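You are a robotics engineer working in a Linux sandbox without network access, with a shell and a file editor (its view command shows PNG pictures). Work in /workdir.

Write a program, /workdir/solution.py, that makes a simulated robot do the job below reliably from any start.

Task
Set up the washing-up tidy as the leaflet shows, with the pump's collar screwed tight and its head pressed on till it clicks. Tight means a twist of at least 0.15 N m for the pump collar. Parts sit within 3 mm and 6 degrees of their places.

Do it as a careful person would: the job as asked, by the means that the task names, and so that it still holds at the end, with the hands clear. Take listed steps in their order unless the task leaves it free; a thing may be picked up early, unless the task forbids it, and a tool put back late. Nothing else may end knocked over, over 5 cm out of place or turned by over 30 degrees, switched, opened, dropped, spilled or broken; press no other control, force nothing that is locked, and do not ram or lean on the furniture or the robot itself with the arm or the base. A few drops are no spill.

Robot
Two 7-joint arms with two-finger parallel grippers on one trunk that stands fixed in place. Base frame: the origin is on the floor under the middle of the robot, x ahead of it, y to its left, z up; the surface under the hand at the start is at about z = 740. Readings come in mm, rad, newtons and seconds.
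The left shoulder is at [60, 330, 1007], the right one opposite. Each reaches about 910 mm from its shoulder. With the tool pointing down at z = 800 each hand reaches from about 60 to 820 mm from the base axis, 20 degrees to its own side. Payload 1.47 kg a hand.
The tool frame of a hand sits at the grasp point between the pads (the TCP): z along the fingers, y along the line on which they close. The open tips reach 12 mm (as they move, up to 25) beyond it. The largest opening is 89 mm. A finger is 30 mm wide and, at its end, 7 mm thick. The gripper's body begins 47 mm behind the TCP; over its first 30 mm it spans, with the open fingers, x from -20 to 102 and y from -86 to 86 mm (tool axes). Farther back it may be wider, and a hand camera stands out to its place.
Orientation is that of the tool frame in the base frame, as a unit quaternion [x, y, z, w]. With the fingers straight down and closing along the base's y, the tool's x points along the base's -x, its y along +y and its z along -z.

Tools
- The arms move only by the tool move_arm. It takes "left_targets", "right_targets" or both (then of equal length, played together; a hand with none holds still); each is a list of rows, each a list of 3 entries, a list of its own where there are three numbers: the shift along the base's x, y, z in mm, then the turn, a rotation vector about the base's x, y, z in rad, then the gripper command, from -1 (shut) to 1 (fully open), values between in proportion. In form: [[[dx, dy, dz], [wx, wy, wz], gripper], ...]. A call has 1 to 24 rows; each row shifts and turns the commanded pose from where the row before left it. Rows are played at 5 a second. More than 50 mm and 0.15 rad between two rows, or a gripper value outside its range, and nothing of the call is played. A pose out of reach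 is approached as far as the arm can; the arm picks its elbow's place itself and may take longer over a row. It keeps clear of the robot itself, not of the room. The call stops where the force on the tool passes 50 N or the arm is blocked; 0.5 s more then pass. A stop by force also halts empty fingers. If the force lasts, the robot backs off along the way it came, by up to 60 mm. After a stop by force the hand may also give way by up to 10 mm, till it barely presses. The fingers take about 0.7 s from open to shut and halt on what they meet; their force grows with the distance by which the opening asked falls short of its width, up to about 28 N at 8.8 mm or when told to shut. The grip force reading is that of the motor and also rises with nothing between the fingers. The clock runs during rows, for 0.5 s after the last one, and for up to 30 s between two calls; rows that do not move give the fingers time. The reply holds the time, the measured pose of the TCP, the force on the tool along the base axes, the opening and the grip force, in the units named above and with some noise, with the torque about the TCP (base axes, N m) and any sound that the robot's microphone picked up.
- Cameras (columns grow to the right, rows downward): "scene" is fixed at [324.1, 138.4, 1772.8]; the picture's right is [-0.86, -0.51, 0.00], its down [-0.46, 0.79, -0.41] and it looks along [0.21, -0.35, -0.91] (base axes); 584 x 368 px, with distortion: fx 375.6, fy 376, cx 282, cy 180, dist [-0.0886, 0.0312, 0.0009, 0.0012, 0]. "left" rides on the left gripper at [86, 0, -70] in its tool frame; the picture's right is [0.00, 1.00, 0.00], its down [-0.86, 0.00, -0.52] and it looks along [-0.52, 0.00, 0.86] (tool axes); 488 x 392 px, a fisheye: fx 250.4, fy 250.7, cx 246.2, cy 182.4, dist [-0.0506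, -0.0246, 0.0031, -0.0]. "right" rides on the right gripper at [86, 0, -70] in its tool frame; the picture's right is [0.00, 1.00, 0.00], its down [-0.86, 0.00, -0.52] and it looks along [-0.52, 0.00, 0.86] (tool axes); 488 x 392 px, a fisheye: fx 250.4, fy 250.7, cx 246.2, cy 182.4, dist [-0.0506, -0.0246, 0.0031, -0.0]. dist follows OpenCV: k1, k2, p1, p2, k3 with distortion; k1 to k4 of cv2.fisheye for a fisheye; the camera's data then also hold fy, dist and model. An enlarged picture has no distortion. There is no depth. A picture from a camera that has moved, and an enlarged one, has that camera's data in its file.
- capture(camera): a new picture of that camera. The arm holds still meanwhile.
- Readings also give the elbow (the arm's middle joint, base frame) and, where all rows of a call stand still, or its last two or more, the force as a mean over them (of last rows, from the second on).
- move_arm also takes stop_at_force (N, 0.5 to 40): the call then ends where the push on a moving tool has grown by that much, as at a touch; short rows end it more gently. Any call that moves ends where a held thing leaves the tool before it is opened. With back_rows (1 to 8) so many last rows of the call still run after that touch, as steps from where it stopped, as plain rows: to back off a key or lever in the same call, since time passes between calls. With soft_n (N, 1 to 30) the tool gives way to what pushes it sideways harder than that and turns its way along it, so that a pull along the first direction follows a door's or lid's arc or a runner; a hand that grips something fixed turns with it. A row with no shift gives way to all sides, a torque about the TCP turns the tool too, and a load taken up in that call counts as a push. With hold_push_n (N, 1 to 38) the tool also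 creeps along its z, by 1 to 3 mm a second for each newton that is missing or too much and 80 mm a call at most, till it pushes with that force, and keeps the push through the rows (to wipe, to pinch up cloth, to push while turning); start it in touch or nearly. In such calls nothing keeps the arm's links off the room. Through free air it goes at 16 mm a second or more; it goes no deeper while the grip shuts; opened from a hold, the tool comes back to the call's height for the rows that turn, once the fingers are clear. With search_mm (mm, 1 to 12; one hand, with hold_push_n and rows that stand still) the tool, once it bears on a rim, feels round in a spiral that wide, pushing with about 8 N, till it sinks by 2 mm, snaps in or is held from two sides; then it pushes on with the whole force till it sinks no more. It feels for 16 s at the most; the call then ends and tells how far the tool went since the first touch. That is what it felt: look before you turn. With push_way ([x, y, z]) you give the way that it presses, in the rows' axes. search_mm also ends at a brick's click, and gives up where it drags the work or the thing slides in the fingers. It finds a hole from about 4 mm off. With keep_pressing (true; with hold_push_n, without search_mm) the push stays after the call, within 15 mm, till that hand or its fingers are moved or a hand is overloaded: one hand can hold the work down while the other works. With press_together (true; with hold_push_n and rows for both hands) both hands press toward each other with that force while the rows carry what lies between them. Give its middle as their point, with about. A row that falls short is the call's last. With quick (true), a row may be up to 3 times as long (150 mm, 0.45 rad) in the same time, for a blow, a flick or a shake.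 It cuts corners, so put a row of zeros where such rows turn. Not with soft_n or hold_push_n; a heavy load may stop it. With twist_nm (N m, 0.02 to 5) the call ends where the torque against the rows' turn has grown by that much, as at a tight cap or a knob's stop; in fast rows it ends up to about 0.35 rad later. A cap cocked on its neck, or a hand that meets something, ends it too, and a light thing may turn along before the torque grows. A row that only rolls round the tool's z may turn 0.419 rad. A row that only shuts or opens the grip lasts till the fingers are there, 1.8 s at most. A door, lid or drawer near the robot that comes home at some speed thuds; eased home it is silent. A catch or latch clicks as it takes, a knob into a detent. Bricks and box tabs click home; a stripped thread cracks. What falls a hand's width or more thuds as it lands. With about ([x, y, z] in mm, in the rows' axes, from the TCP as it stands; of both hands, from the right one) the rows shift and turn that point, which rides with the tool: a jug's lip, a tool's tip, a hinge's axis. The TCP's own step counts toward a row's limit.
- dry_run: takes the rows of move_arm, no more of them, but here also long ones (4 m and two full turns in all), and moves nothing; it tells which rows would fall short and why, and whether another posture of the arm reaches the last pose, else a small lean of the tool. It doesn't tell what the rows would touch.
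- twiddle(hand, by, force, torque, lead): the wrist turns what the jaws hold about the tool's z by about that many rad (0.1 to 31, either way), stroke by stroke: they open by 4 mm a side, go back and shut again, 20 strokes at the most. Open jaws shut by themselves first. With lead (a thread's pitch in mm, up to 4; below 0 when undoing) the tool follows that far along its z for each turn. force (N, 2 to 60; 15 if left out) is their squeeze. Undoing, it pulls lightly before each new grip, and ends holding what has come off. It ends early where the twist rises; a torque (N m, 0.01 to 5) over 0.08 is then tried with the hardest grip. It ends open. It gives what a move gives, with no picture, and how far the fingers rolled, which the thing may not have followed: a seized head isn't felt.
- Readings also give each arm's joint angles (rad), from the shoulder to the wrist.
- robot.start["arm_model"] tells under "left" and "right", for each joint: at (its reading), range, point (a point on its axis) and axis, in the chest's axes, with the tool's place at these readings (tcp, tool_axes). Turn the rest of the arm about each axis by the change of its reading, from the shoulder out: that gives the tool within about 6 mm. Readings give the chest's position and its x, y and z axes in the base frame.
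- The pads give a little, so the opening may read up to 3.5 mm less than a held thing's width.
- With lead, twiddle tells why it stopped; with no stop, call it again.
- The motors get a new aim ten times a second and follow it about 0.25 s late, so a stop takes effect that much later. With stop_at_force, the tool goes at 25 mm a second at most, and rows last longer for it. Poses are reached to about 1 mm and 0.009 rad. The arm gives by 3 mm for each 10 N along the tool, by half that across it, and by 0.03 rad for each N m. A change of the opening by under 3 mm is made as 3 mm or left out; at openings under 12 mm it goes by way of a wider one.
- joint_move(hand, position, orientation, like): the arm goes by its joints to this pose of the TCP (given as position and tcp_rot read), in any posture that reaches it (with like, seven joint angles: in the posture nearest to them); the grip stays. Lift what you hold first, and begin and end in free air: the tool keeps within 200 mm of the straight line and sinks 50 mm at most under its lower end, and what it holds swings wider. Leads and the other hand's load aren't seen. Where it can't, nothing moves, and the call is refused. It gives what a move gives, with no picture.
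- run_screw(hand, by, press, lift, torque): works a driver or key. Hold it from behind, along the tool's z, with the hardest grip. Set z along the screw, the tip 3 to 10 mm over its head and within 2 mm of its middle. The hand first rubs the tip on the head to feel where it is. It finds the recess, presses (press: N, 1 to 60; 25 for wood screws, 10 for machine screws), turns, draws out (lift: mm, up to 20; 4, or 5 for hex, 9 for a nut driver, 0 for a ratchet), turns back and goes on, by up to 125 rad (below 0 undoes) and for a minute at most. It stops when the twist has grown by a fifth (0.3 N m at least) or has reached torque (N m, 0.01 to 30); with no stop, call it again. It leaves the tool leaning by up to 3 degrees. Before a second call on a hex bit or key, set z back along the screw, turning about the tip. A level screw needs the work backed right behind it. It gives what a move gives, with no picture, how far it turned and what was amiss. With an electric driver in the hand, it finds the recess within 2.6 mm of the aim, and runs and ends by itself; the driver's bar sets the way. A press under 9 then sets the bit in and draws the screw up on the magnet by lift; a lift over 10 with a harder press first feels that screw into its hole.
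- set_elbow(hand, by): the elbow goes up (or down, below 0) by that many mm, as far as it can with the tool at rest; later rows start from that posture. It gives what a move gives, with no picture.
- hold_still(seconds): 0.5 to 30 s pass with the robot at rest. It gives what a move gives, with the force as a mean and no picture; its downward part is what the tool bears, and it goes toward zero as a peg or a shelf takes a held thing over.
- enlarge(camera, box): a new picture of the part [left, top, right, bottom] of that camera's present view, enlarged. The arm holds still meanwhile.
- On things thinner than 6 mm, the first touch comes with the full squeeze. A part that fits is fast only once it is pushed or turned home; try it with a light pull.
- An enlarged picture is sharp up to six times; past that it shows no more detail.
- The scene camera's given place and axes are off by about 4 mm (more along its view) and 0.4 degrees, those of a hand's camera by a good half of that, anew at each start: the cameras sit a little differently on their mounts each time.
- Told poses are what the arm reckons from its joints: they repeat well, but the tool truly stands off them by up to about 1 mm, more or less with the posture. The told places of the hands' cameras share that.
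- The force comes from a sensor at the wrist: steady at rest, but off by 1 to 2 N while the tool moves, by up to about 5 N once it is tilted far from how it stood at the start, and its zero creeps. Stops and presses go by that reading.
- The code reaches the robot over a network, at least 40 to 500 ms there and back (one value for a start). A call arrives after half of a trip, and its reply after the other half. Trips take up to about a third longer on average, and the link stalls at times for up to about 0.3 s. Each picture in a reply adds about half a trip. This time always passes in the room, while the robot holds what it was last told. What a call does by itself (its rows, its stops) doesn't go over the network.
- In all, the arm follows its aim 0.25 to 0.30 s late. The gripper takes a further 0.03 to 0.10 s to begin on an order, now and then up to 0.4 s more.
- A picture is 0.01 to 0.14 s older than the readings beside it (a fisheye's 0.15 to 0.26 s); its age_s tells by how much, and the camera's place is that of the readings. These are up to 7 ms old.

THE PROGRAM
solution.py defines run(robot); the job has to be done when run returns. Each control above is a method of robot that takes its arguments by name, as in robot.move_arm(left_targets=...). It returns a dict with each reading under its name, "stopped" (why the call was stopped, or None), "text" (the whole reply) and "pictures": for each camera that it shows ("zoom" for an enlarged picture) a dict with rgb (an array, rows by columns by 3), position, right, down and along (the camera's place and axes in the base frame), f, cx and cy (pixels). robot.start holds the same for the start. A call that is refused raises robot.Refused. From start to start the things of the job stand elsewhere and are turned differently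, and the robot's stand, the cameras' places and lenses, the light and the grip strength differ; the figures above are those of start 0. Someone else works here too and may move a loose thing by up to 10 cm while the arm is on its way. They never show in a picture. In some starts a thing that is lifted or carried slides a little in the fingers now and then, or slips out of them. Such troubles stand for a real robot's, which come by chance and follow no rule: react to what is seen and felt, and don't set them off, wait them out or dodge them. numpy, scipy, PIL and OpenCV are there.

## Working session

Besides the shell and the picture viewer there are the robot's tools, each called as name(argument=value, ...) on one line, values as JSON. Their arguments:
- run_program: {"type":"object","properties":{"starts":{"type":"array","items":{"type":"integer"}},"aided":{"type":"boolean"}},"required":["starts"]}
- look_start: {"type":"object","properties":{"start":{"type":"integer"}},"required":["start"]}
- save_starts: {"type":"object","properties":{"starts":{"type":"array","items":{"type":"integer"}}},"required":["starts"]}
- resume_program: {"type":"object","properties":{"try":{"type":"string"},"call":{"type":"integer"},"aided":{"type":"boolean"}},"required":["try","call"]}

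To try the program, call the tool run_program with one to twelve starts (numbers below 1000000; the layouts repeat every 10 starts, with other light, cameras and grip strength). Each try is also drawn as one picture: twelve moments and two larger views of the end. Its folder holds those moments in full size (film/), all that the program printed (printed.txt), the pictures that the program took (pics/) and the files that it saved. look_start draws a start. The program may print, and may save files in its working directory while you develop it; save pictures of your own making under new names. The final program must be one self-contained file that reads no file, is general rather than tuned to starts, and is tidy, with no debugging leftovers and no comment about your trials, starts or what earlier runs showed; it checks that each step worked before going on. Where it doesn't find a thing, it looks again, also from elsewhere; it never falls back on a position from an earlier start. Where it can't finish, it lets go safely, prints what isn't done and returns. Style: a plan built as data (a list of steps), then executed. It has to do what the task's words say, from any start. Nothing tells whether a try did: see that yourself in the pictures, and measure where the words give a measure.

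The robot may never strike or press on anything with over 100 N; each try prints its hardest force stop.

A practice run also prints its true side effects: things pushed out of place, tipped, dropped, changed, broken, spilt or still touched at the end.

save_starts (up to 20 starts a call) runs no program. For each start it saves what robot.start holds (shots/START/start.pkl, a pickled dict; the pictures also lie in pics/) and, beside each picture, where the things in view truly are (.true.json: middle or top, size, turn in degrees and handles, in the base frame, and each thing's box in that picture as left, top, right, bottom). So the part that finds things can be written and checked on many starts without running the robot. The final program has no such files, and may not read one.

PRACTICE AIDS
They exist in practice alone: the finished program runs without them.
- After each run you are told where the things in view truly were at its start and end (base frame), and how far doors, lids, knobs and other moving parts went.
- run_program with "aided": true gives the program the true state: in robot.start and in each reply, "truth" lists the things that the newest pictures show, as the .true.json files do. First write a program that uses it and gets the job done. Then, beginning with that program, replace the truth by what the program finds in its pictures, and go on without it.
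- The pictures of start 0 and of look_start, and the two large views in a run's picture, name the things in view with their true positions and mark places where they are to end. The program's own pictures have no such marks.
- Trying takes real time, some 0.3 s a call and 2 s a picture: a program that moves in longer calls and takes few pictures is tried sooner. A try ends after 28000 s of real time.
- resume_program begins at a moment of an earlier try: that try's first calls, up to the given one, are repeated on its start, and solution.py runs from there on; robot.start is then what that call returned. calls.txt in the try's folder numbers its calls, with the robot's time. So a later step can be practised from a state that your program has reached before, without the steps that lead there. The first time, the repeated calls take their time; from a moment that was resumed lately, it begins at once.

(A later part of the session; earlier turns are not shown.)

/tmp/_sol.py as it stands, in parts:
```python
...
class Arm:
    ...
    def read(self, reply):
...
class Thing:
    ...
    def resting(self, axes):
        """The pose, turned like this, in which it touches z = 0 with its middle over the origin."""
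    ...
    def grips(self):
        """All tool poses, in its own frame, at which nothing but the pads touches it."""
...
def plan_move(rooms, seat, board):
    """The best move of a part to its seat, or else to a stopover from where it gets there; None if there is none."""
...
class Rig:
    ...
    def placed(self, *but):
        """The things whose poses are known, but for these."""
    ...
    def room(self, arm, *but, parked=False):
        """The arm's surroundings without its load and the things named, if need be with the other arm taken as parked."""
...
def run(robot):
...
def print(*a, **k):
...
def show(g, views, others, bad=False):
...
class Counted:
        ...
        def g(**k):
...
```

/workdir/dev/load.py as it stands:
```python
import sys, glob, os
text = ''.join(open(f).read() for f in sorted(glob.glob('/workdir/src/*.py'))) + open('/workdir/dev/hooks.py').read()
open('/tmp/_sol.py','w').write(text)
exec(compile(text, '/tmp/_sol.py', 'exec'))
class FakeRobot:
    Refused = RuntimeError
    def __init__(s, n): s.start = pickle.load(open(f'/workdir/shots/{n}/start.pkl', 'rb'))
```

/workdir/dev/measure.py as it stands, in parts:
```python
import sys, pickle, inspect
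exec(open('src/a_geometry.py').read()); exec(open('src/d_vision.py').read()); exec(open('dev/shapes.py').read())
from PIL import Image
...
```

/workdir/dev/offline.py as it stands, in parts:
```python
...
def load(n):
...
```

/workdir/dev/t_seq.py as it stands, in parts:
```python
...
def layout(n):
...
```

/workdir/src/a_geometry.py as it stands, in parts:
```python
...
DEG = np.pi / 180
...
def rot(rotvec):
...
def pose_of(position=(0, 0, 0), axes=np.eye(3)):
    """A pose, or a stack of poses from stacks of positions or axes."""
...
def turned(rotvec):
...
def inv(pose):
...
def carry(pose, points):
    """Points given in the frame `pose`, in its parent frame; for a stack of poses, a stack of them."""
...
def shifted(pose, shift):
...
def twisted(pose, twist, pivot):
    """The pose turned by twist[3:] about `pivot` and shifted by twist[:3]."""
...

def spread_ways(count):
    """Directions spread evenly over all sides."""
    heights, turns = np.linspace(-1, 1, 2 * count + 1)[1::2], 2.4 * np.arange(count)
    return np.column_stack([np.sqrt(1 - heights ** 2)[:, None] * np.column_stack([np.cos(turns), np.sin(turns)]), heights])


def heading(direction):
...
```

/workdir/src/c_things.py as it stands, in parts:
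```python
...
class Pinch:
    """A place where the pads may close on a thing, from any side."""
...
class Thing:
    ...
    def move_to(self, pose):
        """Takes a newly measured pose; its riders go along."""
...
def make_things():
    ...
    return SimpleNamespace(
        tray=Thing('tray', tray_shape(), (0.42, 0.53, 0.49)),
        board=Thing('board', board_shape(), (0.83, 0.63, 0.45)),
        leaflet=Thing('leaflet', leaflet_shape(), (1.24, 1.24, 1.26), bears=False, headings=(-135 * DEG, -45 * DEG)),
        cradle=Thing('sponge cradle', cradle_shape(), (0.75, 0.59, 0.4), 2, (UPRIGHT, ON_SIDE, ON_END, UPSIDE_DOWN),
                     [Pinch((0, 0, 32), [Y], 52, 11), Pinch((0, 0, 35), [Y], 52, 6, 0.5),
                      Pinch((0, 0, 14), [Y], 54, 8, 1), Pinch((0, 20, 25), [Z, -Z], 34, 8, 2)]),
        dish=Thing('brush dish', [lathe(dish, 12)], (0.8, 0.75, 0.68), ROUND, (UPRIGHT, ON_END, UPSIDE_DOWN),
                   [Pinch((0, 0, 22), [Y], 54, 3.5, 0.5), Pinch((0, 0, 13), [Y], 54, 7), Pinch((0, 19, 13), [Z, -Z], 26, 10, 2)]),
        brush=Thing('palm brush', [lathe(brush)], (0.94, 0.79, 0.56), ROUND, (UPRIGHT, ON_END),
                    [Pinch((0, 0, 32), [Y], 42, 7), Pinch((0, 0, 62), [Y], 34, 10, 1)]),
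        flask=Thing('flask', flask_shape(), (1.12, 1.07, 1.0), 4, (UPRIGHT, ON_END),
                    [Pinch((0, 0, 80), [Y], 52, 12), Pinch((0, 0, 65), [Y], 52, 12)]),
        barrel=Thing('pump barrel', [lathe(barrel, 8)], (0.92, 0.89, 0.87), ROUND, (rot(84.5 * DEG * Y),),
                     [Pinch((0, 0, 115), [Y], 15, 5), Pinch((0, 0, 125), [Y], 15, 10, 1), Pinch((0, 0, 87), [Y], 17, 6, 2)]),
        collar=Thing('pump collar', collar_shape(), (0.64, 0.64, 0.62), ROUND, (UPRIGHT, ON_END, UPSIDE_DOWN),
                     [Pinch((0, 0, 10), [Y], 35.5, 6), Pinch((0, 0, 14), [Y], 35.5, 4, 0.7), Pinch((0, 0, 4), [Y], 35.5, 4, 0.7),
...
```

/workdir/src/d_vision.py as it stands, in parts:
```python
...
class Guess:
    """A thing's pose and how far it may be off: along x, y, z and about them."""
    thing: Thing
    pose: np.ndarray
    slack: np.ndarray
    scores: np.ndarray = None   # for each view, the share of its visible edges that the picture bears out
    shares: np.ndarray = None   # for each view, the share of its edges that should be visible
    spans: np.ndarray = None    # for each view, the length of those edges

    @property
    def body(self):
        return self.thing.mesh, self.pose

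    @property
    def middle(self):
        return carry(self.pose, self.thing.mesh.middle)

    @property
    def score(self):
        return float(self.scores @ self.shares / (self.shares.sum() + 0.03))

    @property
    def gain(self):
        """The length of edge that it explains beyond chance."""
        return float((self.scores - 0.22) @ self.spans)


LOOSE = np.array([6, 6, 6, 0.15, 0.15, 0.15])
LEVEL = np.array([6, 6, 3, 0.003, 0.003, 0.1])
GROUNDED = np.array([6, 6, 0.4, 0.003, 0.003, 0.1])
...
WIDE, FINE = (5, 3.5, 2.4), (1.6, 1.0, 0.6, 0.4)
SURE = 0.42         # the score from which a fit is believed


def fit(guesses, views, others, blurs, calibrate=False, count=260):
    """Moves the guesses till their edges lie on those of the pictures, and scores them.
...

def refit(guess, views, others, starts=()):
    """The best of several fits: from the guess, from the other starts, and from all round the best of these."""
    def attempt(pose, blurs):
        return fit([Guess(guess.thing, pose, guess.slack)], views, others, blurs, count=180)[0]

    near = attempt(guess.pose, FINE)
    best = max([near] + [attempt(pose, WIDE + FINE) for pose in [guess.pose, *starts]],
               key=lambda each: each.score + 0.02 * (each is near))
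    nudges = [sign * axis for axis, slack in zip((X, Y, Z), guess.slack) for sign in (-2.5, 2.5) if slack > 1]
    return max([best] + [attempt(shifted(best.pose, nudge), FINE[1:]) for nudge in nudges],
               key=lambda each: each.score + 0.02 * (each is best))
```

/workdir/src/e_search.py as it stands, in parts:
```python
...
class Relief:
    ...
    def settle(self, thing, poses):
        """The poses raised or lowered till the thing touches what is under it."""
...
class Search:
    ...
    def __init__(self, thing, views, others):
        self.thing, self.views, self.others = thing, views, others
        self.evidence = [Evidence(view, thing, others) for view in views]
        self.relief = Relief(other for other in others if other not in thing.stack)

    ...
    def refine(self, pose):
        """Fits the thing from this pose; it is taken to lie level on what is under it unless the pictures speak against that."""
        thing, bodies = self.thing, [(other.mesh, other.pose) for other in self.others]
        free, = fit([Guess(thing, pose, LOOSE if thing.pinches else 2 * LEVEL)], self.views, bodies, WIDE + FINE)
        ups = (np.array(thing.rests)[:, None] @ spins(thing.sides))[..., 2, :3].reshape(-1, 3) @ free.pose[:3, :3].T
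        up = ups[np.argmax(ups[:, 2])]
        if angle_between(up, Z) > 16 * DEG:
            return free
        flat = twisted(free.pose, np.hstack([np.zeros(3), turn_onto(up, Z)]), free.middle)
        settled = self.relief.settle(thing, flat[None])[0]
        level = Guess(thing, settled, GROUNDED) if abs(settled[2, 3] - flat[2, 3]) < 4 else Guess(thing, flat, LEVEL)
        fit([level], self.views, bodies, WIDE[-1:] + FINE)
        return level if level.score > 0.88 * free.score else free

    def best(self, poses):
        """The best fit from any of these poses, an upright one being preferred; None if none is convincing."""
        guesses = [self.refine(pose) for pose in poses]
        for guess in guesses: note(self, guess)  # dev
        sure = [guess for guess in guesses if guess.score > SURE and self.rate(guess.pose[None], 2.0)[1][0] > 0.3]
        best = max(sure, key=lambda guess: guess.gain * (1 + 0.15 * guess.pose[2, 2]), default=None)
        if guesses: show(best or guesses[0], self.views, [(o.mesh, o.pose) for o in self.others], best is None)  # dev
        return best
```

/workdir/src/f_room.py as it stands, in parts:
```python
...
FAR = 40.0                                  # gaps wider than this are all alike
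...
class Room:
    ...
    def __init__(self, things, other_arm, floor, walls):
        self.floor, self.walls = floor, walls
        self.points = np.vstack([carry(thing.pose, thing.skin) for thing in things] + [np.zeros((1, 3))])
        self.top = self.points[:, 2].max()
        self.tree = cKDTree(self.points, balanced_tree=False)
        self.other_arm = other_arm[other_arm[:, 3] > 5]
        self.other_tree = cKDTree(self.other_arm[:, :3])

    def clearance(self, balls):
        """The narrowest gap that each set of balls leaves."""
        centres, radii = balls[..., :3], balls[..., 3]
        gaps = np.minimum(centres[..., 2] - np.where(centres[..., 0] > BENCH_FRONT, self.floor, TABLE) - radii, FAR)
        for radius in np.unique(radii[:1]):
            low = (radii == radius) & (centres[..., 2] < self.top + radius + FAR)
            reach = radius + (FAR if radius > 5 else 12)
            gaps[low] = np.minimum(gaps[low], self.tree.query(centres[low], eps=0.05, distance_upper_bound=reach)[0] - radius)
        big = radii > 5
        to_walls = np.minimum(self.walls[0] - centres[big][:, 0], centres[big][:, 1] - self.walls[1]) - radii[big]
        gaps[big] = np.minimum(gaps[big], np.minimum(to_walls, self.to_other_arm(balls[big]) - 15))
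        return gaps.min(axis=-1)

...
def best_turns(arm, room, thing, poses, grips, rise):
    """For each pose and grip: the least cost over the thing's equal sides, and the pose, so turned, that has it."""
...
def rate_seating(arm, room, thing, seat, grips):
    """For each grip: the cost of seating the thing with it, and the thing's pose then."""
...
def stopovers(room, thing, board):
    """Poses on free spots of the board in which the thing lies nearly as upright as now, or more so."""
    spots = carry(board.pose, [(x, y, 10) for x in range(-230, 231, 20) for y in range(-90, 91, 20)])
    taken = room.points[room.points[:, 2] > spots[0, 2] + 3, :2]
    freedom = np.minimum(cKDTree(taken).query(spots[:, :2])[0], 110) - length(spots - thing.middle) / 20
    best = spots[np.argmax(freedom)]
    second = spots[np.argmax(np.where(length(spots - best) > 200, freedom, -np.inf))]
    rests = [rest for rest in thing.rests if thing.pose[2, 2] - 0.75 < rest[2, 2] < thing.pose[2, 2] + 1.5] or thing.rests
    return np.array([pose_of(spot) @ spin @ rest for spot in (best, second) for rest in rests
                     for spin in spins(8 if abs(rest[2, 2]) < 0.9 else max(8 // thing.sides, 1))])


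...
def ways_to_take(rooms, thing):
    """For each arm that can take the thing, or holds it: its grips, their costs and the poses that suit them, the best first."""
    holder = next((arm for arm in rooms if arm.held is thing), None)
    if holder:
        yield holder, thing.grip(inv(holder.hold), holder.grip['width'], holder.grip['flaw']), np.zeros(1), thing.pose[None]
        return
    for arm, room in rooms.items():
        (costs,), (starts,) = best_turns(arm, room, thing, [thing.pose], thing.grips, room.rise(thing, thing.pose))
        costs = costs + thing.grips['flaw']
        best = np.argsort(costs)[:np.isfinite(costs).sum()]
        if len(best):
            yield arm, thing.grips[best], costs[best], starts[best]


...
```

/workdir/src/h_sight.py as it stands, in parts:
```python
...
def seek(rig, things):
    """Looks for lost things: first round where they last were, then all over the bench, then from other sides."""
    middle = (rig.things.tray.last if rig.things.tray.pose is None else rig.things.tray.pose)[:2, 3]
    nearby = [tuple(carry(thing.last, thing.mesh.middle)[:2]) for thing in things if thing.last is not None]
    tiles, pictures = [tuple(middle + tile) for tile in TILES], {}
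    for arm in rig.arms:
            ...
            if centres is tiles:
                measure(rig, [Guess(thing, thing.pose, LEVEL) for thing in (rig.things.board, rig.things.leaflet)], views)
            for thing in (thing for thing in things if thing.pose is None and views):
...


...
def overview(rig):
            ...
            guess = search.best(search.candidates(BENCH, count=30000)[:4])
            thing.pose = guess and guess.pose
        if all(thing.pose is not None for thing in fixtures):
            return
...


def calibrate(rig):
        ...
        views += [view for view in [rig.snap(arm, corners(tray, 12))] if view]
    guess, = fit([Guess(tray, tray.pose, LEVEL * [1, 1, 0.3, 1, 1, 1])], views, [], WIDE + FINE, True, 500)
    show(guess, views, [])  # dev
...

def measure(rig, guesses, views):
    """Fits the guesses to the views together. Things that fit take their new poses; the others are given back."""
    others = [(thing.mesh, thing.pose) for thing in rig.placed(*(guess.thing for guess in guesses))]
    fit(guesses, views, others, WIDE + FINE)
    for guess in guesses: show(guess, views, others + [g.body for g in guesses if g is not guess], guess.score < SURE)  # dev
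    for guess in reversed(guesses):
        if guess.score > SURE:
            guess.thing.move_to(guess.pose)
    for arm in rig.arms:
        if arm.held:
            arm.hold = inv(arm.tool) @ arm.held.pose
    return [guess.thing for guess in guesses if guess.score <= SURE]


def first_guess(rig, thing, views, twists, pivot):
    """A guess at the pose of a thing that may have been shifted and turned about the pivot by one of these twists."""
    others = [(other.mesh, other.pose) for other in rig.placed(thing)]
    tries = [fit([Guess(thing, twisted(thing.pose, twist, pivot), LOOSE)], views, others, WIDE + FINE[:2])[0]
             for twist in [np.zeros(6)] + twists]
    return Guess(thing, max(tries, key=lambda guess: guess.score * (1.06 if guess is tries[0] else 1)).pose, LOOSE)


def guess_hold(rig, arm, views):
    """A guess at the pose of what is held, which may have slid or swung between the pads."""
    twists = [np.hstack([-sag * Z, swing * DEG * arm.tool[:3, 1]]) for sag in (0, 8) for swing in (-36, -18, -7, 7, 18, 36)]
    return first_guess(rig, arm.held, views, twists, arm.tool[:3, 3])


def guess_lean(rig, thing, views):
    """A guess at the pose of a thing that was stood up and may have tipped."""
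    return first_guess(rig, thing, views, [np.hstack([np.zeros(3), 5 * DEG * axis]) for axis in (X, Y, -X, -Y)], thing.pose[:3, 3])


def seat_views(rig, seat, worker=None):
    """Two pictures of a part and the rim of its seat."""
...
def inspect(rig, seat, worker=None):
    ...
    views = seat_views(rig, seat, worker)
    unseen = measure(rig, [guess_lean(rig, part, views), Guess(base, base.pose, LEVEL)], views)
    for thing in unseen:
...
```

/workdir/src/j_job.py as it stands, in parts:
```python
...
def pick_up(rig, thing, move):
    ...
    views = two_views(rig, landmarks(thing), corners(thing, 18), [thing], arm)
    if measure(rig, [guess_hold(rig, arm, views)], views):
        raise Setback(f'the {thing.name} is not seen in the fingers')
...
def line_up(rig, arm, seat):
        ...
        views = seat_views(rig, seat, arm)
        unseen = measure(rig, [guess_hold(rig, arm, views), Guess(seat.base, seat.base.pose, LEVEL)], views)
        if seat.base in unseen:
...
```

```bash
cd /workdir && cp -r src /tmp/src_backup_$(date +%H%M) && python3 - <<'EOF'
import re
def sub(f, a, b, n=1):
    t = open(f).read(); assert t.count(a) >= 1, (f, a); open(f, 'w').write(t.replace(a, b) if n == 0 else t.replace(a, b, n))

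sub('src/d_vision.py', '''    slack: np.ndarray
    scores:''', '''    slack: np.ndarray
    rivals: list = ()           # other poses from which it may be found
    scores:''')
t = open('src/d_vision.py').read()
t = t[:t.index('def refit(')] + '''def refit(guess, views, others):
    """The best of several fits: from the guess, from its rivals, and from all round the best of these."""
    def better(best, pose, blurs):
        if best.score > CLEAR:
            return best
        other, = fit([Guess(guess.thing, pose, guess.slack)], views, others, blurs, count=180)
        return other if other.score > best.score + 0.02 else best

    found, = fit([Guess(guess.thing, guess.pose, guess.slack)], views, others, FINE, count=180)
    for pose in [guess.pose, *guess.rivals]:
        found = better(found, pose, WIDE + FINE)
    for pose in [shifted(found.pose, by * axis) for axis, slack in zip((X, Y, Z), guess.slack) for by in (-2.5, 2.5) if slack > 1]:
        found = better(found, pose, FINE[1:])
    return found
'''
t = t.replace('''SURE = 0.42         # the score from which a fit is believed
''', '''KEPT, SURE, CLEAR = 0.33, 0.42, 0.8     # the scores from which a thing counts as still there, as found, as fitted for good
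''')
open('src/d_vision.py', 'w').write(t)

sub('src/a_geometry.py', '''def spread_ways(''', '''def levelled(pose, pivot):
    """The pose stood upright about a point of its own."""
    return pose_of(carry(pose, pivot), rot(heading(pose[:3, 0]) * Z)) @ pose_of(-pivot)


def spread_ways(''')

sub('src/e_search.py', '''        best = max(sure, key=lambda guess: guess.gain * (1 + 0.15 * guess.pose[2, 2]), default=None)
''', '''        best = max(sure, key=lambda guess: guess.gain * (1 + 0.15 * guess.pose[2, 2]), default=None)
        best = best and refit(best, self.views, self.bodies)
''')
sub('src/e_search.py', '''        self.thing, self.views, self.others = thing, views, others
''', '''        self.thing, self.views, self.bodies = thing, views, [(other.mesh, other.pose) for other in others]
''')
sub('src/e_search.py', '''        thing, bodies = self.thing, [(other.mesh, other.pose) for other in self.others]
        free, = fit([Guess(thing, pose, LOOSE if thing.pinches else 2 * LEVEL)], self.views, bodies, WIDE + FINE)
''', '''        thing = self.thing
        free, = fit([Guess(thing, pose, LOOSE if thing.pinches else 2 * LEVEL)], self.views, self.bodies, WIDE + FINE)
''')
sub('src/e_search.py', 'fit([level], self.views, bodies, WIDE[-1:] + FINE)', 'fit([level], self.views, self.bodies, WIDE[-1:] + FINE)')
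sub('src/e_search.py', '[(o.mesh, o.pose) for o in self.others], best is None)', 'self.bodies, best is None)')

f = 'src/h_sight.py'
sub(f, '''            thing.pose = guess and guess.pose
''', '''            thing.pose = guess and search.relief.settle(thing, levelled(guess.pose, thing.mesh.middle)[None])[0]
''')
sub(f, 'Guess(tray, tray.pose, LEVEL * [1, 1, 0.3, 1, 1, 1])', 'Guess(tray, tray.pose, GROUNDED * [1, 1, 0.25, 1, 1, 1])')
sub(f, 'Guess(thing, thing.pose, LEVEL) for thing in (rig.things.board, rig.things.leaflet)', 'Guess(thing, thing.pose, GROUNDED) for thing in (rig.things.board, rig.things.leaflet)')
t = open(f).read()
a, b = t.index('def measure('), t.index('def seat_views(')
t = t[:a] + '''def measure(rig, guesses, views):
    """Fits the guesses to the views together. Things that fit take their new poses; the others are given back."""
    others = [(thing.mesh, thing.pose) for thing in rig.placed(*(guess.thing for guess in guesses))]
    for guess in guesses:
        guess.pose = refit(guess, views, others + [other.body for other in guesses if other is not guess]).pose
    fit(guesses, views, others, FINE[1:])
    for guess in guesses: show(guess, views, others + [g.body for g in guesses if g is not guess], guess.score < KEPT)  # dev
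    for guess in reversed(guesses):
        if guess.score > KEPT:
            guess.thing.move_to(guess.pose)
    for arm in rig.arms:
        if arm.held:
            arm.hold = inv(arm.tool) @ arm.held.pose
    return [guess.thing for guess in guesses if guess.score <= KEPT]


def guess_hold(arm):
    """A guess at the pose of what is held, which may have slid or swung between the pads."""
    twists = [np.hstack([-sag * Z, side * swing * DEG * arm.tool[:3, 1]])
              for swing, sag in ((7, 0), (7, 8), (18, 0), (18, 8), (36, 0), (36, 8), (60, 0), (85, 0)) for side in (-1, 1)]
    return Guess(arm.held, arm.held.pose, LOOSE, [twisted(arm.held.pose, twist, arm.tool[:3, 3]) for twist in twists])


def guess_lean(thing):
    """A guess at the pose of a thing that was stood up and may have tipped."""
    return Guess(thing, thing.pose, LOOSE, [thing.pose @ turned(5 * DEG * axis) for axis in (X, Y, -X, -Y)])


def guess_upright(thing):
    return Guess(thing, levelled(thing.pose, thing.mesh.middle), LEVEL)


''' + t[b:]
t = t.replace('[guess_lean(rig, part, views), Guess(base, base.pose, LEVEL)]', '[guess_lean(part), guess_upright(base)]')
open(f, 'w').write(t)
f = 'src/j_job.py'
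sub(f, 'guess_hold(rig, arm, views)', 'guess_hold(arm)', 0)
sub(f, 'Guess(seat.base, seat.base.pose, LEVEL)', 'guess_upright(seat.base)')

sub('src/c_things.py', '''[Pinch((0, 0, 22), [Y], 54, 3.5, 0.5), Pinch((0, 0, 13), [Y], 54, 7), Pinch((0, 19, 13), [Z, -Z], 26, 10, 2)]),''',
 '''[Pinch((0, 0, 22), [Y], 54, 3.5, 0.5), Pinch((0, 0, 13), [Y], 54, 7), Pinch((0, 19, 13), [Z, -Z], 26, 10, 2),
                    Pinch((0, 22.7, 22), [Y, -Y], 8.7, 3.5, 1.5)]),''')
EOF
cat dev/t_seq.py dev/t_why.py dev/t_plan.py; grep -n "tray" runs/017_start2/log.txt | head -5
```

```text
exec(open('/workdir/dev/t_why.py').read())
import json
P=pickle.load(open('/workdir/dev/poses.pkl','rb'))
def layout(n):
    rig=Rig(FakeRobot(n)); th=rig.things; rig.floor=TABLE
    T={}
    for f in glob.glob(f'/workdir/shots/{n}/pics/*.true.json'):
        d=json.load(open(f)); d=d if isinstance(d,list) else d.get('things',d)
        for t in d:
            if t['name'] in NAMES: T[NAMES[t['name']]]=t
    x,y=T['tray']['centre'][:2]; R=rot(-90*DEG*Z)
    th.tray.pose=pose_of((x,y,750),R); th.board.pose=pose_of((x+25,y,740),R)
    th.leaflet.pose=P[n]['poses']['leaflet'] if n in P else shifted(P[0]['poses']['leaflet'],(50,0,0))
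    th.rail.pose=rig.seats.rail_holder.pose; th.barrel.pose=rig.seats.barrel_holder.pose
    for k in ('cradle','dish','brush','flask','collar','head'):
        t=getattr(th,k)
        if n in P and T[k]['tilt']>2: t.pose=P[n]['poses'][k]
        else: t.pose=pose_of(T[k]['centre'],rot(T[k]['yaw']*DEG*Z))@pose_of(-t.mesh.middle)
    for a in rig.arms: a.joints=PARKED.copy(); a.tool=a.tools(PARKED[None])[0]
    return rig
if 't_seq' in sys.argv[0]:
  for n in map(int,sys.argv[1:]):
    rig=layout(n); print('== layout',n)
    for k in ('cradle','dish','brush','flask','barrel','collar','head','rail'):
        seat=getattr(rig.seats,k); t0=time.time()
        m=plan_move({arm: rig.room(arm, seat.part, parked=True) for arm in rig.arms}, seat, rig.things.board)
        if m is None or m.cost>3: print(' ',k,describe(m) if m else None,'%.0fs'%(time.time()-t0))
        if m is None or m.cost>10:
            m=plan_move({arm: rig.room(arm, seat.part, rig.things.rail, parked=True) for arm in rig.arms}, seat, rig.things.board)
            print('      without rail',describe(m) if m else None)
        seat.part.pose=seat.pose
exec(open('/workdir/dev/t_plan.py').read())
def why(rig,thing,*but):
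    for arm in rig.arms:
        room=rig.room(arm,thing,*but,parked=True); rise=room.rise(thing,thing.pose)
        G=thing.grips; var=(thing.pose@spins(thing.sides))
        tools=(var[None]@G['tool'][:,None]).reshape(-1,4,4); g=np.repeat(G,thing.sides)
        ok=tools[:,2,2]<0.1
        ok&=np.array([ (carry(t,hand_balls(round(w))[:,:3])[:,2]-hand_balls(round(w))[:,3]).min()>TABLE+1 for t,w in zip(tools,g['width'])])
        tools,g=tools[ok],g[ok]
        j,v=arm.solve(tools); away=withdrawn(tools,g['stand_off']); above=shifted(tools,rise*Z)
        v1=arm.solve(away,j)[1]; v2=arm.solve(above,j)[1]
        cl=lambda T,f: np.array([room.clearance(moved_balls(t[None],hand_balls(f(w))))[0] for t,w in zip(T,g['width'])])
        c0=cl(tools,gap_for); c1=cl(away,gap_for); c2=cl(above,round); c3=room.clearance(arm.limb_balls(j))
        print(arm.hand,'rise',rise,'n',len(tools),'ik',v.sum(),'ik all',(v&v1&v2).sum(),'| hand at',(c0>.8).sum(),'away',((c0>.8)&(c1>.8)).sum(),'above',((c0>.8)&(c1>.8)&(c2>.8)).sum(),'| ik+hand',(v&(c0>.8)).sum(),(v&v1&v2&(c0>.8)).sum(),(v&v1&v2&(c0>.8)&(c1>.8)&(c2>.8)).sum(),'limbs',(v&v1&v2&(c0>.8)&(c1>.8)&(c2>.8)&(c3>.8)).sum())
        score=np.where(v,np.minimum(c0,10),-99)
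        for i in np.argsort(-score)[:4]: print('    w %.0f flaw %.1f tilt %.0f az %.0f cam %.0f ik %d%d%d gaps %.1f %.1f %.1f %.1f'%(g['width'][i],g['flaw'][i],angle_between(tools[i,:3,2],-Z)/DEG,heading(tools[i,:3,2])/DEG,heading(tools[i,:3,0])/DEG,v[i],v1[i],v2[i],c0[i],c1[i],c2[i],c3[i]),j[i])
def from_state(run,k): return restore(Counted(FakeRobot(0)),pickle.load(open(f'/workdir/runs/{run}/state{k}.pkl','rb')))
if 't_why' in sys.argv[0]:
    rig=from_state(sys.argv[1],int(sys.argv[2])); th=rig.things; t=getattr(th,sys.argv[3])
    print({k:np.round(x.middle).tolist() for k,x in vars(th).items() if x.pose is not None}, 'tilt', angle_between(t.pose[:3,2],Z)/DEG)
    why(rig,t); print('without rail'); why(rig,t,th.rail)
exec(open('/workdir/dev/load.py').read())
def from_fit(run, k):
    st=pickle.load(open(f'/workdir/runs/{run}/state1.pkl','rb')); rig=restore(Counted(FakeRobot(0)),st)
    d=pickle.load(open(f'/workdir/runs/{run}/fits/{k:03d}.pkl','rb'))
    for n,p in d['poses'].items(): getattr(rig.things,n).pose=p
    thing=next(t for t in vars(rig.things).values() if t.name==d['name'])
    arms={a.hand:a for a in rig.arms}
    for h,a in arms.items(): a.mount=d['mounts'][h]; a.white=d['whites'][h]
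    views=[View({**r['pic'],'rgb':cv2.imdecode(r['png'],1)},arms[r['hand']],r['balls'].astype(float)) for r in d['views']]
    return rig,thing,d['pose'],views
if __name__=='__main__' and 't_plan' in sys.argv[0]:
    for k in map(int,sys.argv[2:]):
        rig,thing,pose,views=from_fit(sys.argv[1],k); thing.pose=pose
        t0=time.time(); next_move(rig,next(s for s in vars(rig.seats).values() if s.part is thing)); print(k,len(thing.grips),time.time()-t0)
2:STEP 0 find the tray and the parts call 0 t None cpu 1
4:   [1] tray mid [566.3 -95.  756. ] tilt 0.4 yaw -90.4 score 0.58 [0.59 0.59] share [1. 1.] moved -1.0 
6:   [3] tray mid [561.7 -90.8 757.4] tilt 0.3 yaw -89.8 score 0.64 [0.64 0.56 0.64 0.69 0.74 0.58] share [1. 1. 1. 1. 1. 1.] moved 6.4 
```

```bash
cd /workdir && grep -h -E "\] (leaflet|board)" runs/017_start*/log.txt runs/016*/log.txt | cut -c1-120; python3 - <<'EOF'
import json,glob
for n in range(10):
    d=json.load(open(glob.glob(f'shots/{n}/pics/*scene.true.json')[0])); d=d if isinstance(d,list) else d.get('things',d)
    print(n,[(t['name'],t['centre'],t.get('size'),t.get('yaw')) for t in d if 'leaf' in t['name'] or 'board' in t['name'] or 'tray' in t['name']])
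print([t['name'] for t in d])
EOF
```

```text
   [0] board mid [584.4 -89.1 766.7] tilt 0.2 yaw -89.8 score 0.58 [0.58 0.6 ] share [0.78 1.  ] moved -1.0 
   [2] leaflet mid [ 860.9 -352.2  871.2] tilt 0.9 yaw -90.5 score 0.55 [0.63 0.55] share [0.23 0.8 ] moved -1.0 {t0 s0.
   [4] board mid [585.7 -88.2 766.9] tilt 0.1 yaw -90.1 score 0.65 [0.8  0.59 0.36 0.61 0.82 0.74] share [0.32 0.39 0.37
   [5] leaflet mid [ 861.7 -353.7  870.8] tilt 0.8 yaw -90.6 score 0.58 [0.37 0.61 0.61 0.5  0.   0.  ] share [0.04 0.65
   [0] board mid [589.2 -93.2 761.3] tilt 0.6 yaw -90.0 score 0.67 [0.63 0.72] share [0.9 1. ] moved -1.0 
   [2] leaflet mid [ 860.8 -371.7  866.7] tilt 0.2 yaw -89.4 score 0.53 [0.52 0.57] share [0.65 0.64] moved -1.0 {t0 s0.
   [4] board mid [588.1 -90.2 763.1] tilt 0.4 yaw -89.8 score 0.71 [0.83 0.62 0.67 0.96 0.66 0.73] share [0.43 0.44 0.47
   [5] leaflet mid [ 858.6 -368.   867.6] tilt 0.4 yaw -88.8 score 0.57 [0.   0.62 0.53 0.   0.   0.  ] share [0.   0.67
   [0] board mid [582.8 -41.4 766.7] tilt 0.7 yaw -89.9 score 0.48 [0.57 0.42] share [0.82 1.  ] moved -1.0 
   [2] leaflet mid [ 841.6 -320.2  871.1] tilt 0.4 yaw -90.6 score 0.60 [0.57 0.62] share [0.3  0.83] moved -1.0 
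   [4] board mid [585.7 -40.8 763.3] tilt 0.3 yaw -89.9 score 0.60 [0.54 0.47 0.54 0.6  0.82 0.65] share [0.56 0.21 0.57
   [5] leaflet mid [ 849.3 -320.7  869.5] tilt 0.2 yaw -90.5 score 0.63 [0.65 0.65 0.66 0.   0.   0.  ] share [0.27 0.47
   [0] board mid [585.4   7.4 766.8] tilt 0.3 yaw -90.0 score 0.59 [0.58 0.61] share [1. 1.] moved -1.0 
   [2] leaflet mid [ 850.6 -238.   876.5] tilt 0.4 yaw -89.0 score 0.53 [0.51 0.56] share [0.82 0.85] moved -1.0 
   [4] board mid [585.1   9.4 765.7] tilt 0.4 yaw -90.1 score 0.61 [0.65 0.66 0.54 0.64 0.69 0.47] share [0.25 0.38 0.47
   [5] leaflet mid [ 852.7 -234.6  875. ] tilt 0.6 yaw -89.4 score 0.66 [0.   0.72 0.57 0.   0.   0.  ] share [0.   0.67
   [0] board mid [585.4   8.9 765.3] tilt 0.1 yaw -89.9 score 0.57 [0.59 0.57] share [1.   0.99] moved -1.0 
   [2] leaflet mid [ 823.1 -311.9  866.5] tilt 0.8 yaw -88.6 score 0.48 [0.52 0.45] share [0.72 0.86] moved -1.0 
   [4] board mid [585.8  10.  765.5] tilt 0.1 yaw -90.2 score 0.60 [0.54 0.62 0.53 0.51 0.78 0.66] share [0.25 0.41 0.52
   [5] leaflet mid [ 821.5 -312.6  867.4] tilt 0.8 yaw -88.5 score 0.63 [0.   0.63 0.73 0.   0.   0.  ] share [0.   0.7 
0 [('tidy tray', [561.0, -90.0, 762.0], [240.0, 104.0, 24.0], -90.0), ('tidy parts board', [586.0, -90.0, 767.0], [560.0, 270.0, 54.0], -90.0)]
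1 [('tidy tray', [561.0, 10.0, 762.0], [240.0, 104.0, 24.0], -90.0), ('tidy parts board', [586.0, 10.0, 767.0], [560.0, 270.0, 54.0], -90.0)]
2 [('tidy tray', [561.0, -90.0, 762.0], [240.0, 104.0, 24.0], -90.0), ('tidy parts board', [586.0, -90.0, 767.0], [560.0, 270.0, 54.0], -90.0)]
3 [('tidy tray', [561.0, -40.0, 762.0], [240.0, 104.0, 24.0], -90.0), ('tidy parts board', [586.0, -40.0, 767.0], [560.0, 270.0, 54.0], -90.0)]
4 [('tidy tray', [561.0, 10.0, 762.0], [240.0, 104.0, 24.0], -90.0), ('tidy parts board', [586.0, 10.0, 767.0], [560.0, 270.0, 54.0], -90.0)]
5 [('tidy tray', [611.0, -90.0, 762.0], [240.0, 104.0, 24.0], -90.0)]
6 [('tidy tray', [561.0, 60.0, 762.0], [240.0, 104.0, 24.0], -90.0), ('tidy parts board', [586.0, 60.0, 767.0], [560.0, 270.0, 54.0], -90.0)]
7 [('tidy tray', [561.0, -40.0, 762.0], [240.0, 104.0, 24.0], -90.0), ('tidy parts board', [586.0, -40.0, 767.0], [560.0, 270.0, 54.0], -90.0)]
8 [('tidy tray', [561.0, -140.0, 762.0], [240.0, 104.0, 24.0], -90.0), ('tidy parts board', [586.0, -140.0, 767.0], [560.0, 270.0, 54.0], -90.0), ('carton leaflet', [754.0, 860.0, 873.0], [420.0, 193.0, 265.0], -90.0)]
9 [('tidy tray', [561.0, 10.0, 762.0], [240.0, 104.0, 24.0], -90.0), ('tidy parts board', [586.0, 10.0, 767.0], [560.0, 270.0, 54.0], -90.0)]
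['sponge cradle', 'brush dish', 'palm brush', 'square flask', 'pump barrel', 'cloth rail', 'pump collar', 'pump head', 'tidy tray', 'tidy parts board', 'red tape gun']
```

```bash
cd /workdir && export OMP_NUM_THREADS=1 OPENBLAS_NUM_THREADS=1 && time python3 dev/t_seq.py 4
```

```text
== layout 4
  dish left cost 10.6 w 9 flaw 1.5 final False | tilt 22 az -53 cam 127 -> tilt 22 az 165 cam -15 at [496. 200. 750.] up [0. 0. 1.] 24s
      without rail left cost 4.1 w 54 flaw 0.5 final True | tilt 15 az -23 cam -23 -> tilt 15 az -120 cam -120 at [548. -72. 759.] up [0. 0. 1.]
real	1m26.557s
user	1m25.824s
sys	0m0.228s
```

```bash
cd /workdir && python3 - <<'EOF'
import json,glob
known={'tidy tray','tidy parts board','sponge cradle','brush dish','palm brush','square flask','pump barrel','pump collar','pump head','cloth rail'}
for n in range(20):
    T={}
    for f in glob.glob(f'shots/{n}/pics/*.true.json'):
        d=json.load(open(f)); d=d if isinstance(d,list) else d.get('things',d)
        for t in d:
            if t['name'] not in known: T[t['name']]=(t['centre'],t['size'])
    print(n,T)
EOF
cat dev/mont.py; ls shots/8/pics runs | head -60
```

```text
0 {}
1 {}
2 {}
3 {}
4 {}
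5 {}
6 {}
7 {}
import sys, numpy as np
from PIL import Image, ImageDraw
# usage: mont.py out cols scale files...
out,cols,scale=sys.argv[1],int(sys.argv[2]),float(sys.argv[3])
ims=[Image.open(f).convert('RGB') for f in sys.argv[4:]]
ims=[i.resize((int(i.width*scale),int(i.height*scale)),Image.LANCZOS) for i in ims]
w=max(i.width for i in ims);h=max(i.height for i in ims)
M=Image.new('RGB',(cols*w,((len(ims)+cols-1)//cols)*h))
for k,i in enumerate(ims):
    ImageDraw.Draw(i).text((2,2),sys.argv[4+k].split('/')[-1][:-4],fill=(255,255,0))
    M.paste(i,(k%cols*w,k//cols*h))
M.save(out)
runs:
002_start0
003_start1
004_start1
006_start0
006_start2
006_start8
007_start1
008_start1
009_start1
010_start1
011_start1
012_start1
013_start0
013_start4
014_start0
014_start4
015_start1
015_start10
015_start12
015_start17
015_start18
015_start2
015_start3
015_start5
015_start6
015_start7
015_start8
015_start9
016_start1
017_start0
017_start2
017_start3
017_start4

shots/8/pics:
000_left.json
000_left.png
000_left.true.json
000_right.json
000_right.png
000_right.true.json
000_scene.json
000_scene.png
000_scene.true.jsonTraceback (most recent call last):
  File "<stdin>", line 8, in <module>
KeyError: 'size'
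```

```bash
cd /workdir && python3 - <<'EOF'
import json,glob
known={'tidy tray','tidy parts board','sponge cradle','brush dish','palm brush','square flask','pump barrel','pump collar','pump head','cloth rail'}
for n in range(20):
    T={}
    for f in glob.glob(f'shots/{n}/pics/*.true.json'):
        d=json.load(open(f)); d=d if isinstance(d,list) else d.get('things',d)
        for t in d:
            if t['name'] not in known: T[t['name']]={k:v for k,v in t.items() if k!='name'}
    print(n,T)
EOF
python3 dev/mont.py /tmp/scenes.png 3 0.9 shots/{0,1,2,3,4,5,6,7,8,9}/pics/000_scene.png
```

```text
0 {}
1 {}
2 {}
3 {}
4 {}
5 {}
6 {}
7 {}
8 {'red tape gun': {'centre': [390.0, 594.0, 769.0], 'size': [307.0, 125.0, 58.0], 'yaw': 10.0, 'tilt': 0, 'foot_top_z': [740.0, 798.0], 'handles': [[301.0, 561.0, 769.0]], 'box': [174, -61, 313, 152]}, 'brown carton right top flap': {'centre': [448.0, 815.0, 744.0], 'handles': [[478.0, 815.0, 744.0]], 'moves': 'turns', 'axis': [0.0, -1.0, 0.03], 'pivot': [410.0, 815.0, 744.0], 'now': -0.0, 'shut_open': [90.0, 0.0], 'box': [341, 53, 360, 102]}, 'brown carton back top flap': {'centre': [452.0, 845.0, 751.0], 'handles': [[482.0, 845.0, 751.0]], 'moves': 'turns', 'axis': [0.0, 1.0, 0.0], 'pivot': [414.0, 845.0, 751.0], 'now': 0.0, 'shut_open': [90.0, 0.0], 'box': [341, 52, 453, 124]}, 'brown carton right wall': {'centre': [366.0, 815.0, 744.0], 'moves': 'turns', 'axis': [-1.0, 0.0, 0.0], 'pivot': [366.0, 890.0, 743.0], 'now': 2.0, 'shut_open': [90.0, 0.0], 'box': [334, -6, 367, 55]}, 'brown carton back wall': {'centre': [366.0, 845.0, 751.0], 'moves': 'turns', 'axis': [-1.0, 0.0, 0.0], 'pivot': [366.0, 740.0, 749.0], 'now': 178.0, 'shut_open': [90.0, 0.0], 'box': [333, -9, 465, 93]}, 'carton leaflet': {'centre': [754.0, 860.0, 873.0], 'size':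 [420.0, 193.0, 265.0], 'yaw': -90.0, 'tilt': 0, 'foot_top_z': [740.0, 1005.0], 'box': [266, 191, 488, 378]}}
9 {'red tape gun': {'centre': [390.0, 744.0, 769.0], 'size': [307.0, 125.0, 58.0], 'yaw': 10.0, 'tilt': 0, 'foot_top_z': [740.0, 798.0], 'handles': [[301.0, 711.0, 769.0]], 'box': [280, 48, 350, 214]}}
10 {'red tape gun': {'centre': [390.0, 644.0, 769.0], 'size': [307.0, 125.0, 58.0], 'yaw': 10.0, 'tilt': 0, 'foot_top_z': [740.0, 798.0], 'handles': [[301.0, 611.0, 769.0]], 'box': [276, 3, 361, 194]}}
11 {}
12 {}
13 {}
14 {}
15 {}
16 {}
17 {}
18 {}
19 {'red tape gun': {'centre': [390.0, 744.0, 769.0], 'size': [307.0, 125.0, 58.0], 'yaw': 10.0, 'tilt': 0, 'foot_top_z': [740.0, 798.0], 'handles': [[301.0, 711.0, 769.0]], 'box': [282, 49, 358, 231]}}
```

View /tmp/scenes.png

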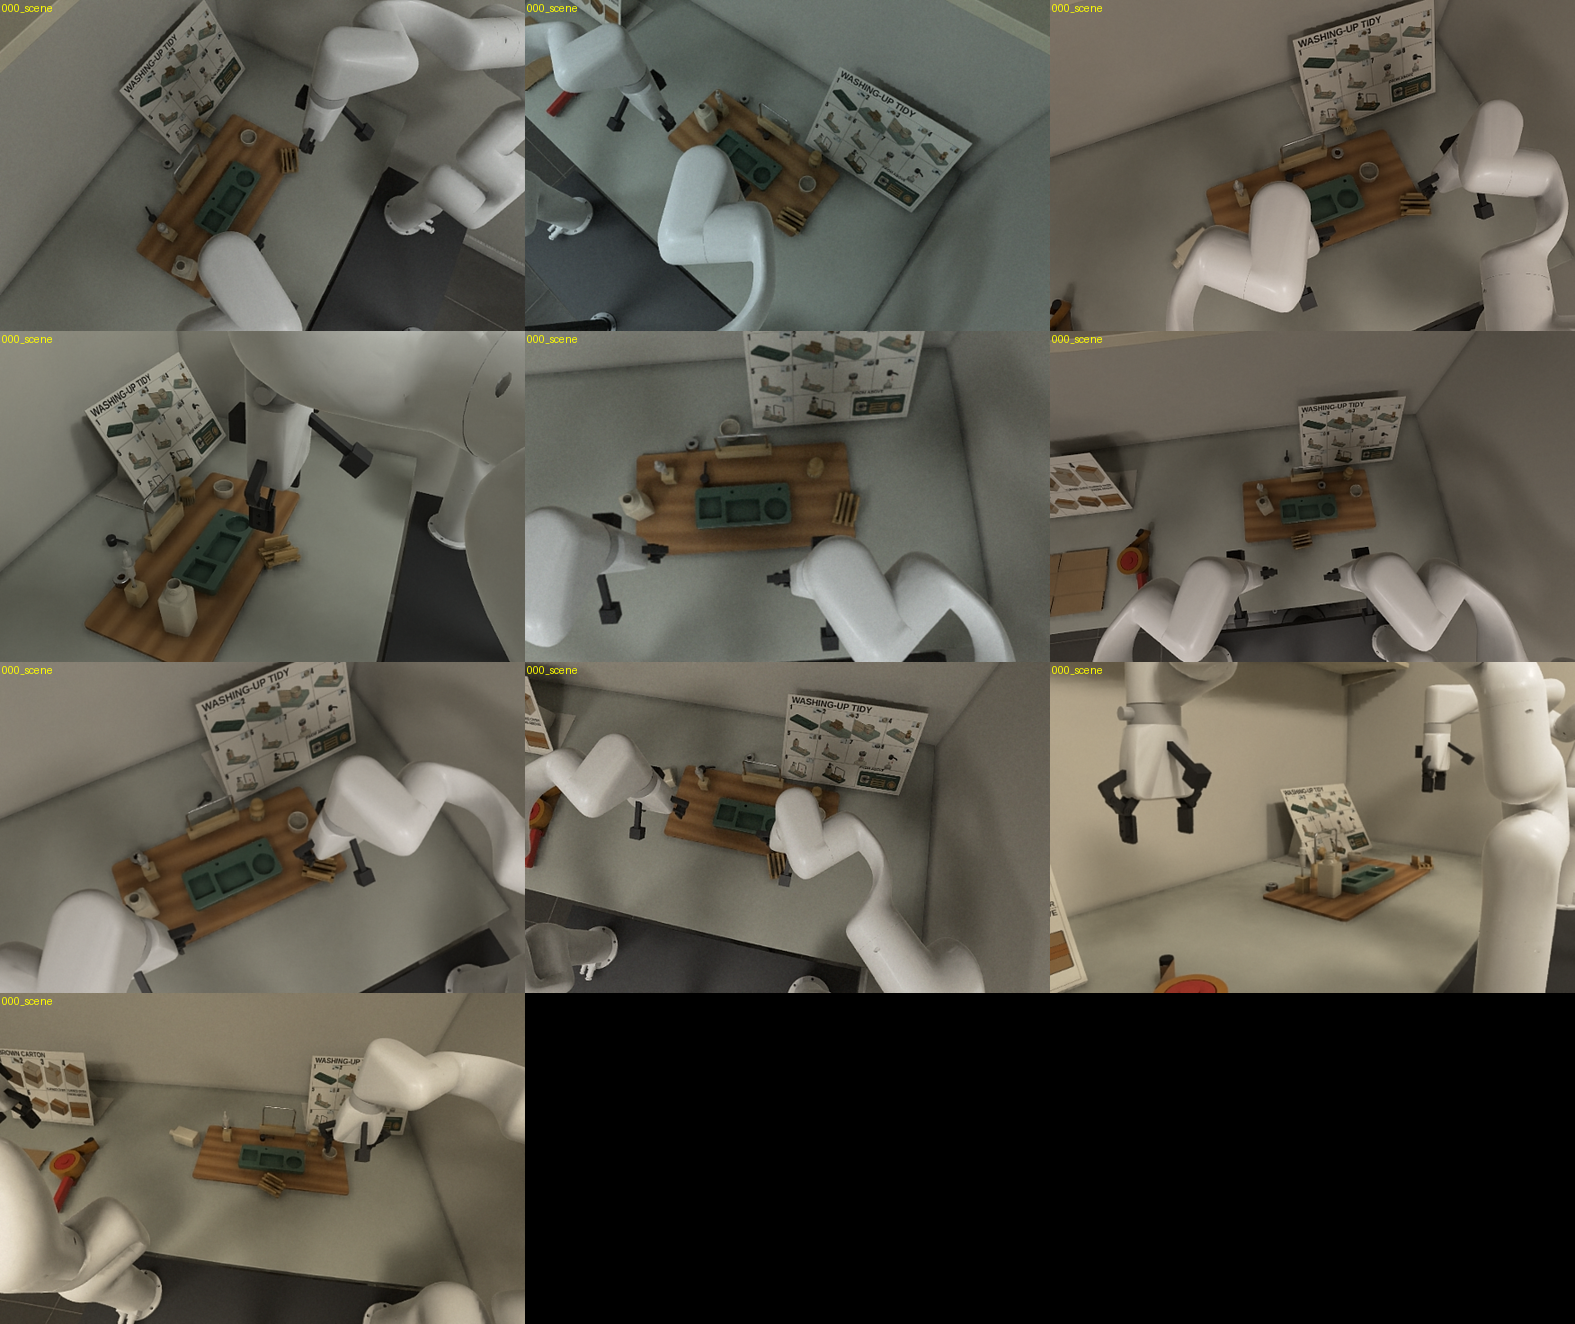

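```bash
cd /workdir && export OMP_NUM_THREADS=1 OPENBLAS_NUM_THREADS=1 && cat > dev/t_prof.py <<'EOF'
exec(open('/workdir/dev/t_seq.py').read())
import cProfile,pstats
rig=layout(4); rig.things.cradle.pose=rig.seats.cradle.pose; seat=rig.seats.dish
print({k:len(t.grips) for k,t in vars(rig.things).items() if t.pinches})
cProfile.run("m=plan_move({arm: rig.room(arm, seat.part, parked=True) for arm in rig.arms}, seat, rig.things.board)",'/tmp/p')
pstats.Stats('/tmp/p').sort_stats('cumtime').print_stats(18)
EOF
python3 dev/t_prof.py | cut -c1-150
```

```text
{'cradle': 127, 'dish': 188, 'brush': 83, 'flask': 74, 'barrel': 60, 'collar': 240, 'head': 1396, 'rail': 824}
Fri Dec 25 19:06:51 2026    /tmp/p

         177911 function calls in 24.359 seconds

   Ordered by: cumulative time
   List reduced from 216 to 18 due to restriction <18>

   ncalls  tottime  percall  cumtime  percall filename:lineno(function)
        1    0.000    0.000   24.359   24.359 {built-in method builtins.exec}
        1    0.000    0.000   24.358   24.358 <string>:1(<module>)
        1    0.000    0.000   24.287   24.287 /tmp/_sol.py:1229(plan_move)
        9    0.001    0.000   24.249    2.694 /tmp/_sol.py:1167(best_turns)
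        9    0.027    0.003   24.245    2.694 /tmp/_sol.py:1137(rate_grips)
      144   22.646    0.157   23.143    0.161 /tmp/_sol.py:1071(clearance)
        1    0.000    0.000   22.708   22.708 /tmp/_sol.py:1219(onward_costs)
        3    0.000    0.000    8.049    2.683 /tmp/_sol.py:1175(rate_seating)
       45    0.288    0.006    0.913    0.020 /tmp/_sol.py:294(solve)
        2    0.000    0.000    0.653    0.326 /tmp/_sol.py:1205(ways_to_take)
      144    0.397    0.003    0.407    0.003 /tmp/_sol.py:1084(to_other_arm)
      641    0.182    0.000    0.353    0.001 /tmp/_sol.py:283(links)
      264    0.115    0.000    0.116    0.000 /tmp/_sol.py:56(carry)
      655    0.096    0.000    0.096    0.000 /tmp/_sol.py:33(rot)
        2    0.000    0.000    0.071    0.036 /tmp/_sol.py:1320(room)
      220    0.023    0.000    0.071    0.000 /tmp/_sol.py:330(moved_balls)
```

```bash
cd /workdir && export OMP_NUM_THREADS=1 OPENBLAS_NUM_THREADS=1 && python3 - <<'EOF'
def sub(f, a, b, n=1):
    t = open(f).read(); assert t.count(a) >= 1, (f, a); open(f, 'w').write(t.replace(a, b) if n == 0 else t.replace(a, b, n))
f='src/f_room.py'
sub(f, '''    for arm, room in rooms.items():
        costs = rate_seating(arm, room, thing, seat, thing.grips)[0] + thing.grips['flaw']
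        best = np.argsort(costs)[:16]
        onward = np.minimum(onward, (best_turns(arm, room, thing, places, thing.grips[best], 25)[0] + costs[best]).min(axis=1))
''', '''    grips = thing.grips[np.argsort(thing.grips['flaw'] + 3 * thing.grips['tool'][:, 2, 2])[:max(400 // thing.sides, 24)]]
    for arm, room in rooms.items():
        costs = rate_seating(arm, room, thing, seat, grips)[0] + grips['flaw']
        best = np.argsort(costs)[:16]
        onward = np.minimum(onward, (best_turns(arm, room, thing, places, grips[best], 25)[0] + costs[best]).min(axis=1))
''')
sub(f, '''    return np.array([pose_of(spot) @ spin @ rest for spot in (best, second) for rest in rests
''', '''    if all(abs(rest[2] @ thing.pose[2] - rest[2, 3] * thing.pose[2, 3]) < 0.999 for rest in rests):
        rests = rests + [thing.resting(thing.pose[:3, :3])]
    return np.array([pose_of(spot) @ spin @ rest for spot in (best, second) for rest in rests
''')
EOF
python3 dev/t_prof.py | cut -c1-150 | head -12
```

```text
{'cradle': 127, 'dish': 188, 'brush': 83, 'flask': 74, 'barrel': 60, 'collar': 240, 'head': 1396, 'rail': 824}
Fri Dec 25 19:07:29 2026    /tmp/p

         129443 function calls in 16.914 seconds

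   Ordered by: cumulative time
   List reduced from 218 to 18 due to restriction <18>

   ncalls  tottime  percall  cumtime  percall filename:lineno(function)
        1    0.000    0.000   16.914   16.914 {built-in method builtins.exec}
        1    0.001    0.001   16.914   16.914 <string>:1(<module>)
        1    0.000    0.000   16.843   16.843 /tmp/_sol.py:1232(plan_move)
```

```bash
cd /workdir && export OMP_NUM_THREADS=1 OPENBLAS_NUM_THREADS=1 && python3 - <<'EOF'
def sub(f, a, b, n=1):
    t = open(f).read(); assert t.count(a) >= 1, (f, a); open(f, 'w').write(t.replace(a, b) if n == 0 else t.replace(a, b, n))
f='src/f_room.py'
sub(f, '''        self.tree = cKDTree(self.points, balanced_tree=False)
''', '''        self.tree, self.coarse_tree = (cKDTree(self.points[::step], 32, False, balanced_tree=False) for step in (1, 6))
''')
sub(f, '''            reach = radius + (FAR if radius > 5 else 12)
            gaps[low] = np.minimum(gaps[low], self.tree.query(centres[low], eps=0.05, distance_upper_bound=reach)[0] - radius)
''', '''            tree, reach = (self.coarse_tree, FAR) if radius > 12 else (self.tree, 12)
            gaps[low] = np.minimum(gaps[low], tree.query(centres[low], eps=0.05, distance_upper_bound=radius + reach)[0] - radius)
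''')
EOF
python3 dev/t_prof.py | cut -c1-150 | head -18; python3 dev/t_plan.py 017_start3 58
```

```text
{'cradle': 127, 'dish': 188, 'brush': 83, 'flask': 74, 'barrel': 60, 'collar': 240, 'head': 1396, 'rail': 824}
Fri Dec 25 19:08:00 2026    /tmp/p

         129485 function calls in 2.372 seconds

   Ordered by: cumulative time
   List reduced from 219 to 18 due to restriction <18>

   ncalls  tottime  percall  cumtime  percall filename:lineno(function)
        1    0.000    0.000    2.372    2.372 {built-in method builtins.exec}
        1    0.001    0.001    2.371    2.371 <string>:1(<module>)
        1    0.000    0.000    2.318    2.318 /tmp/_sol.py:1232(plan_move)
        9    0.000    0.000    2.284    0.254 /tmp/_sol.py:1167(best_turns)
        9    0.016    0.002    2.281    0.253 /tmp/_sol.py:1137(rate_grips)
        1    0.000    0.000    1.731    1.731 /tmp/_sol.py:1221(onward_costs)
      104    1.095    0.011    1.398    0.013 /tmp/_sol.py:1071(clearance)
       33    0.237    0.007    0.754    0.023 /tmp/_sol.py:294(solve)
        3    0.000    0.000    0.589    0.196 /tmp/_sol.py:1175(rate_seating)Traceback (most recent call last):
  File "/workdir/dev/t_plan.py", line 14, in <module>
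    t0=time.time(); next_move(rig,next(s for s in vars(rig.seats).values() if s.part is thing)); print(k,len(thing.grips),time.time()-t0)
                    ~~~~~~~~~^^^^^^^^^^^^^^^^^^^^^^^^^^^^^^^^^^^^^^^^^^^^^^^^^^^^^^^^^^^^^^^^^^
  File "/tmp/_sol.py", line 1770, in next_move
    raise Setback(f'there is no way to move the {seat.part.name}')
Setback: there is no way to move the pump head
```

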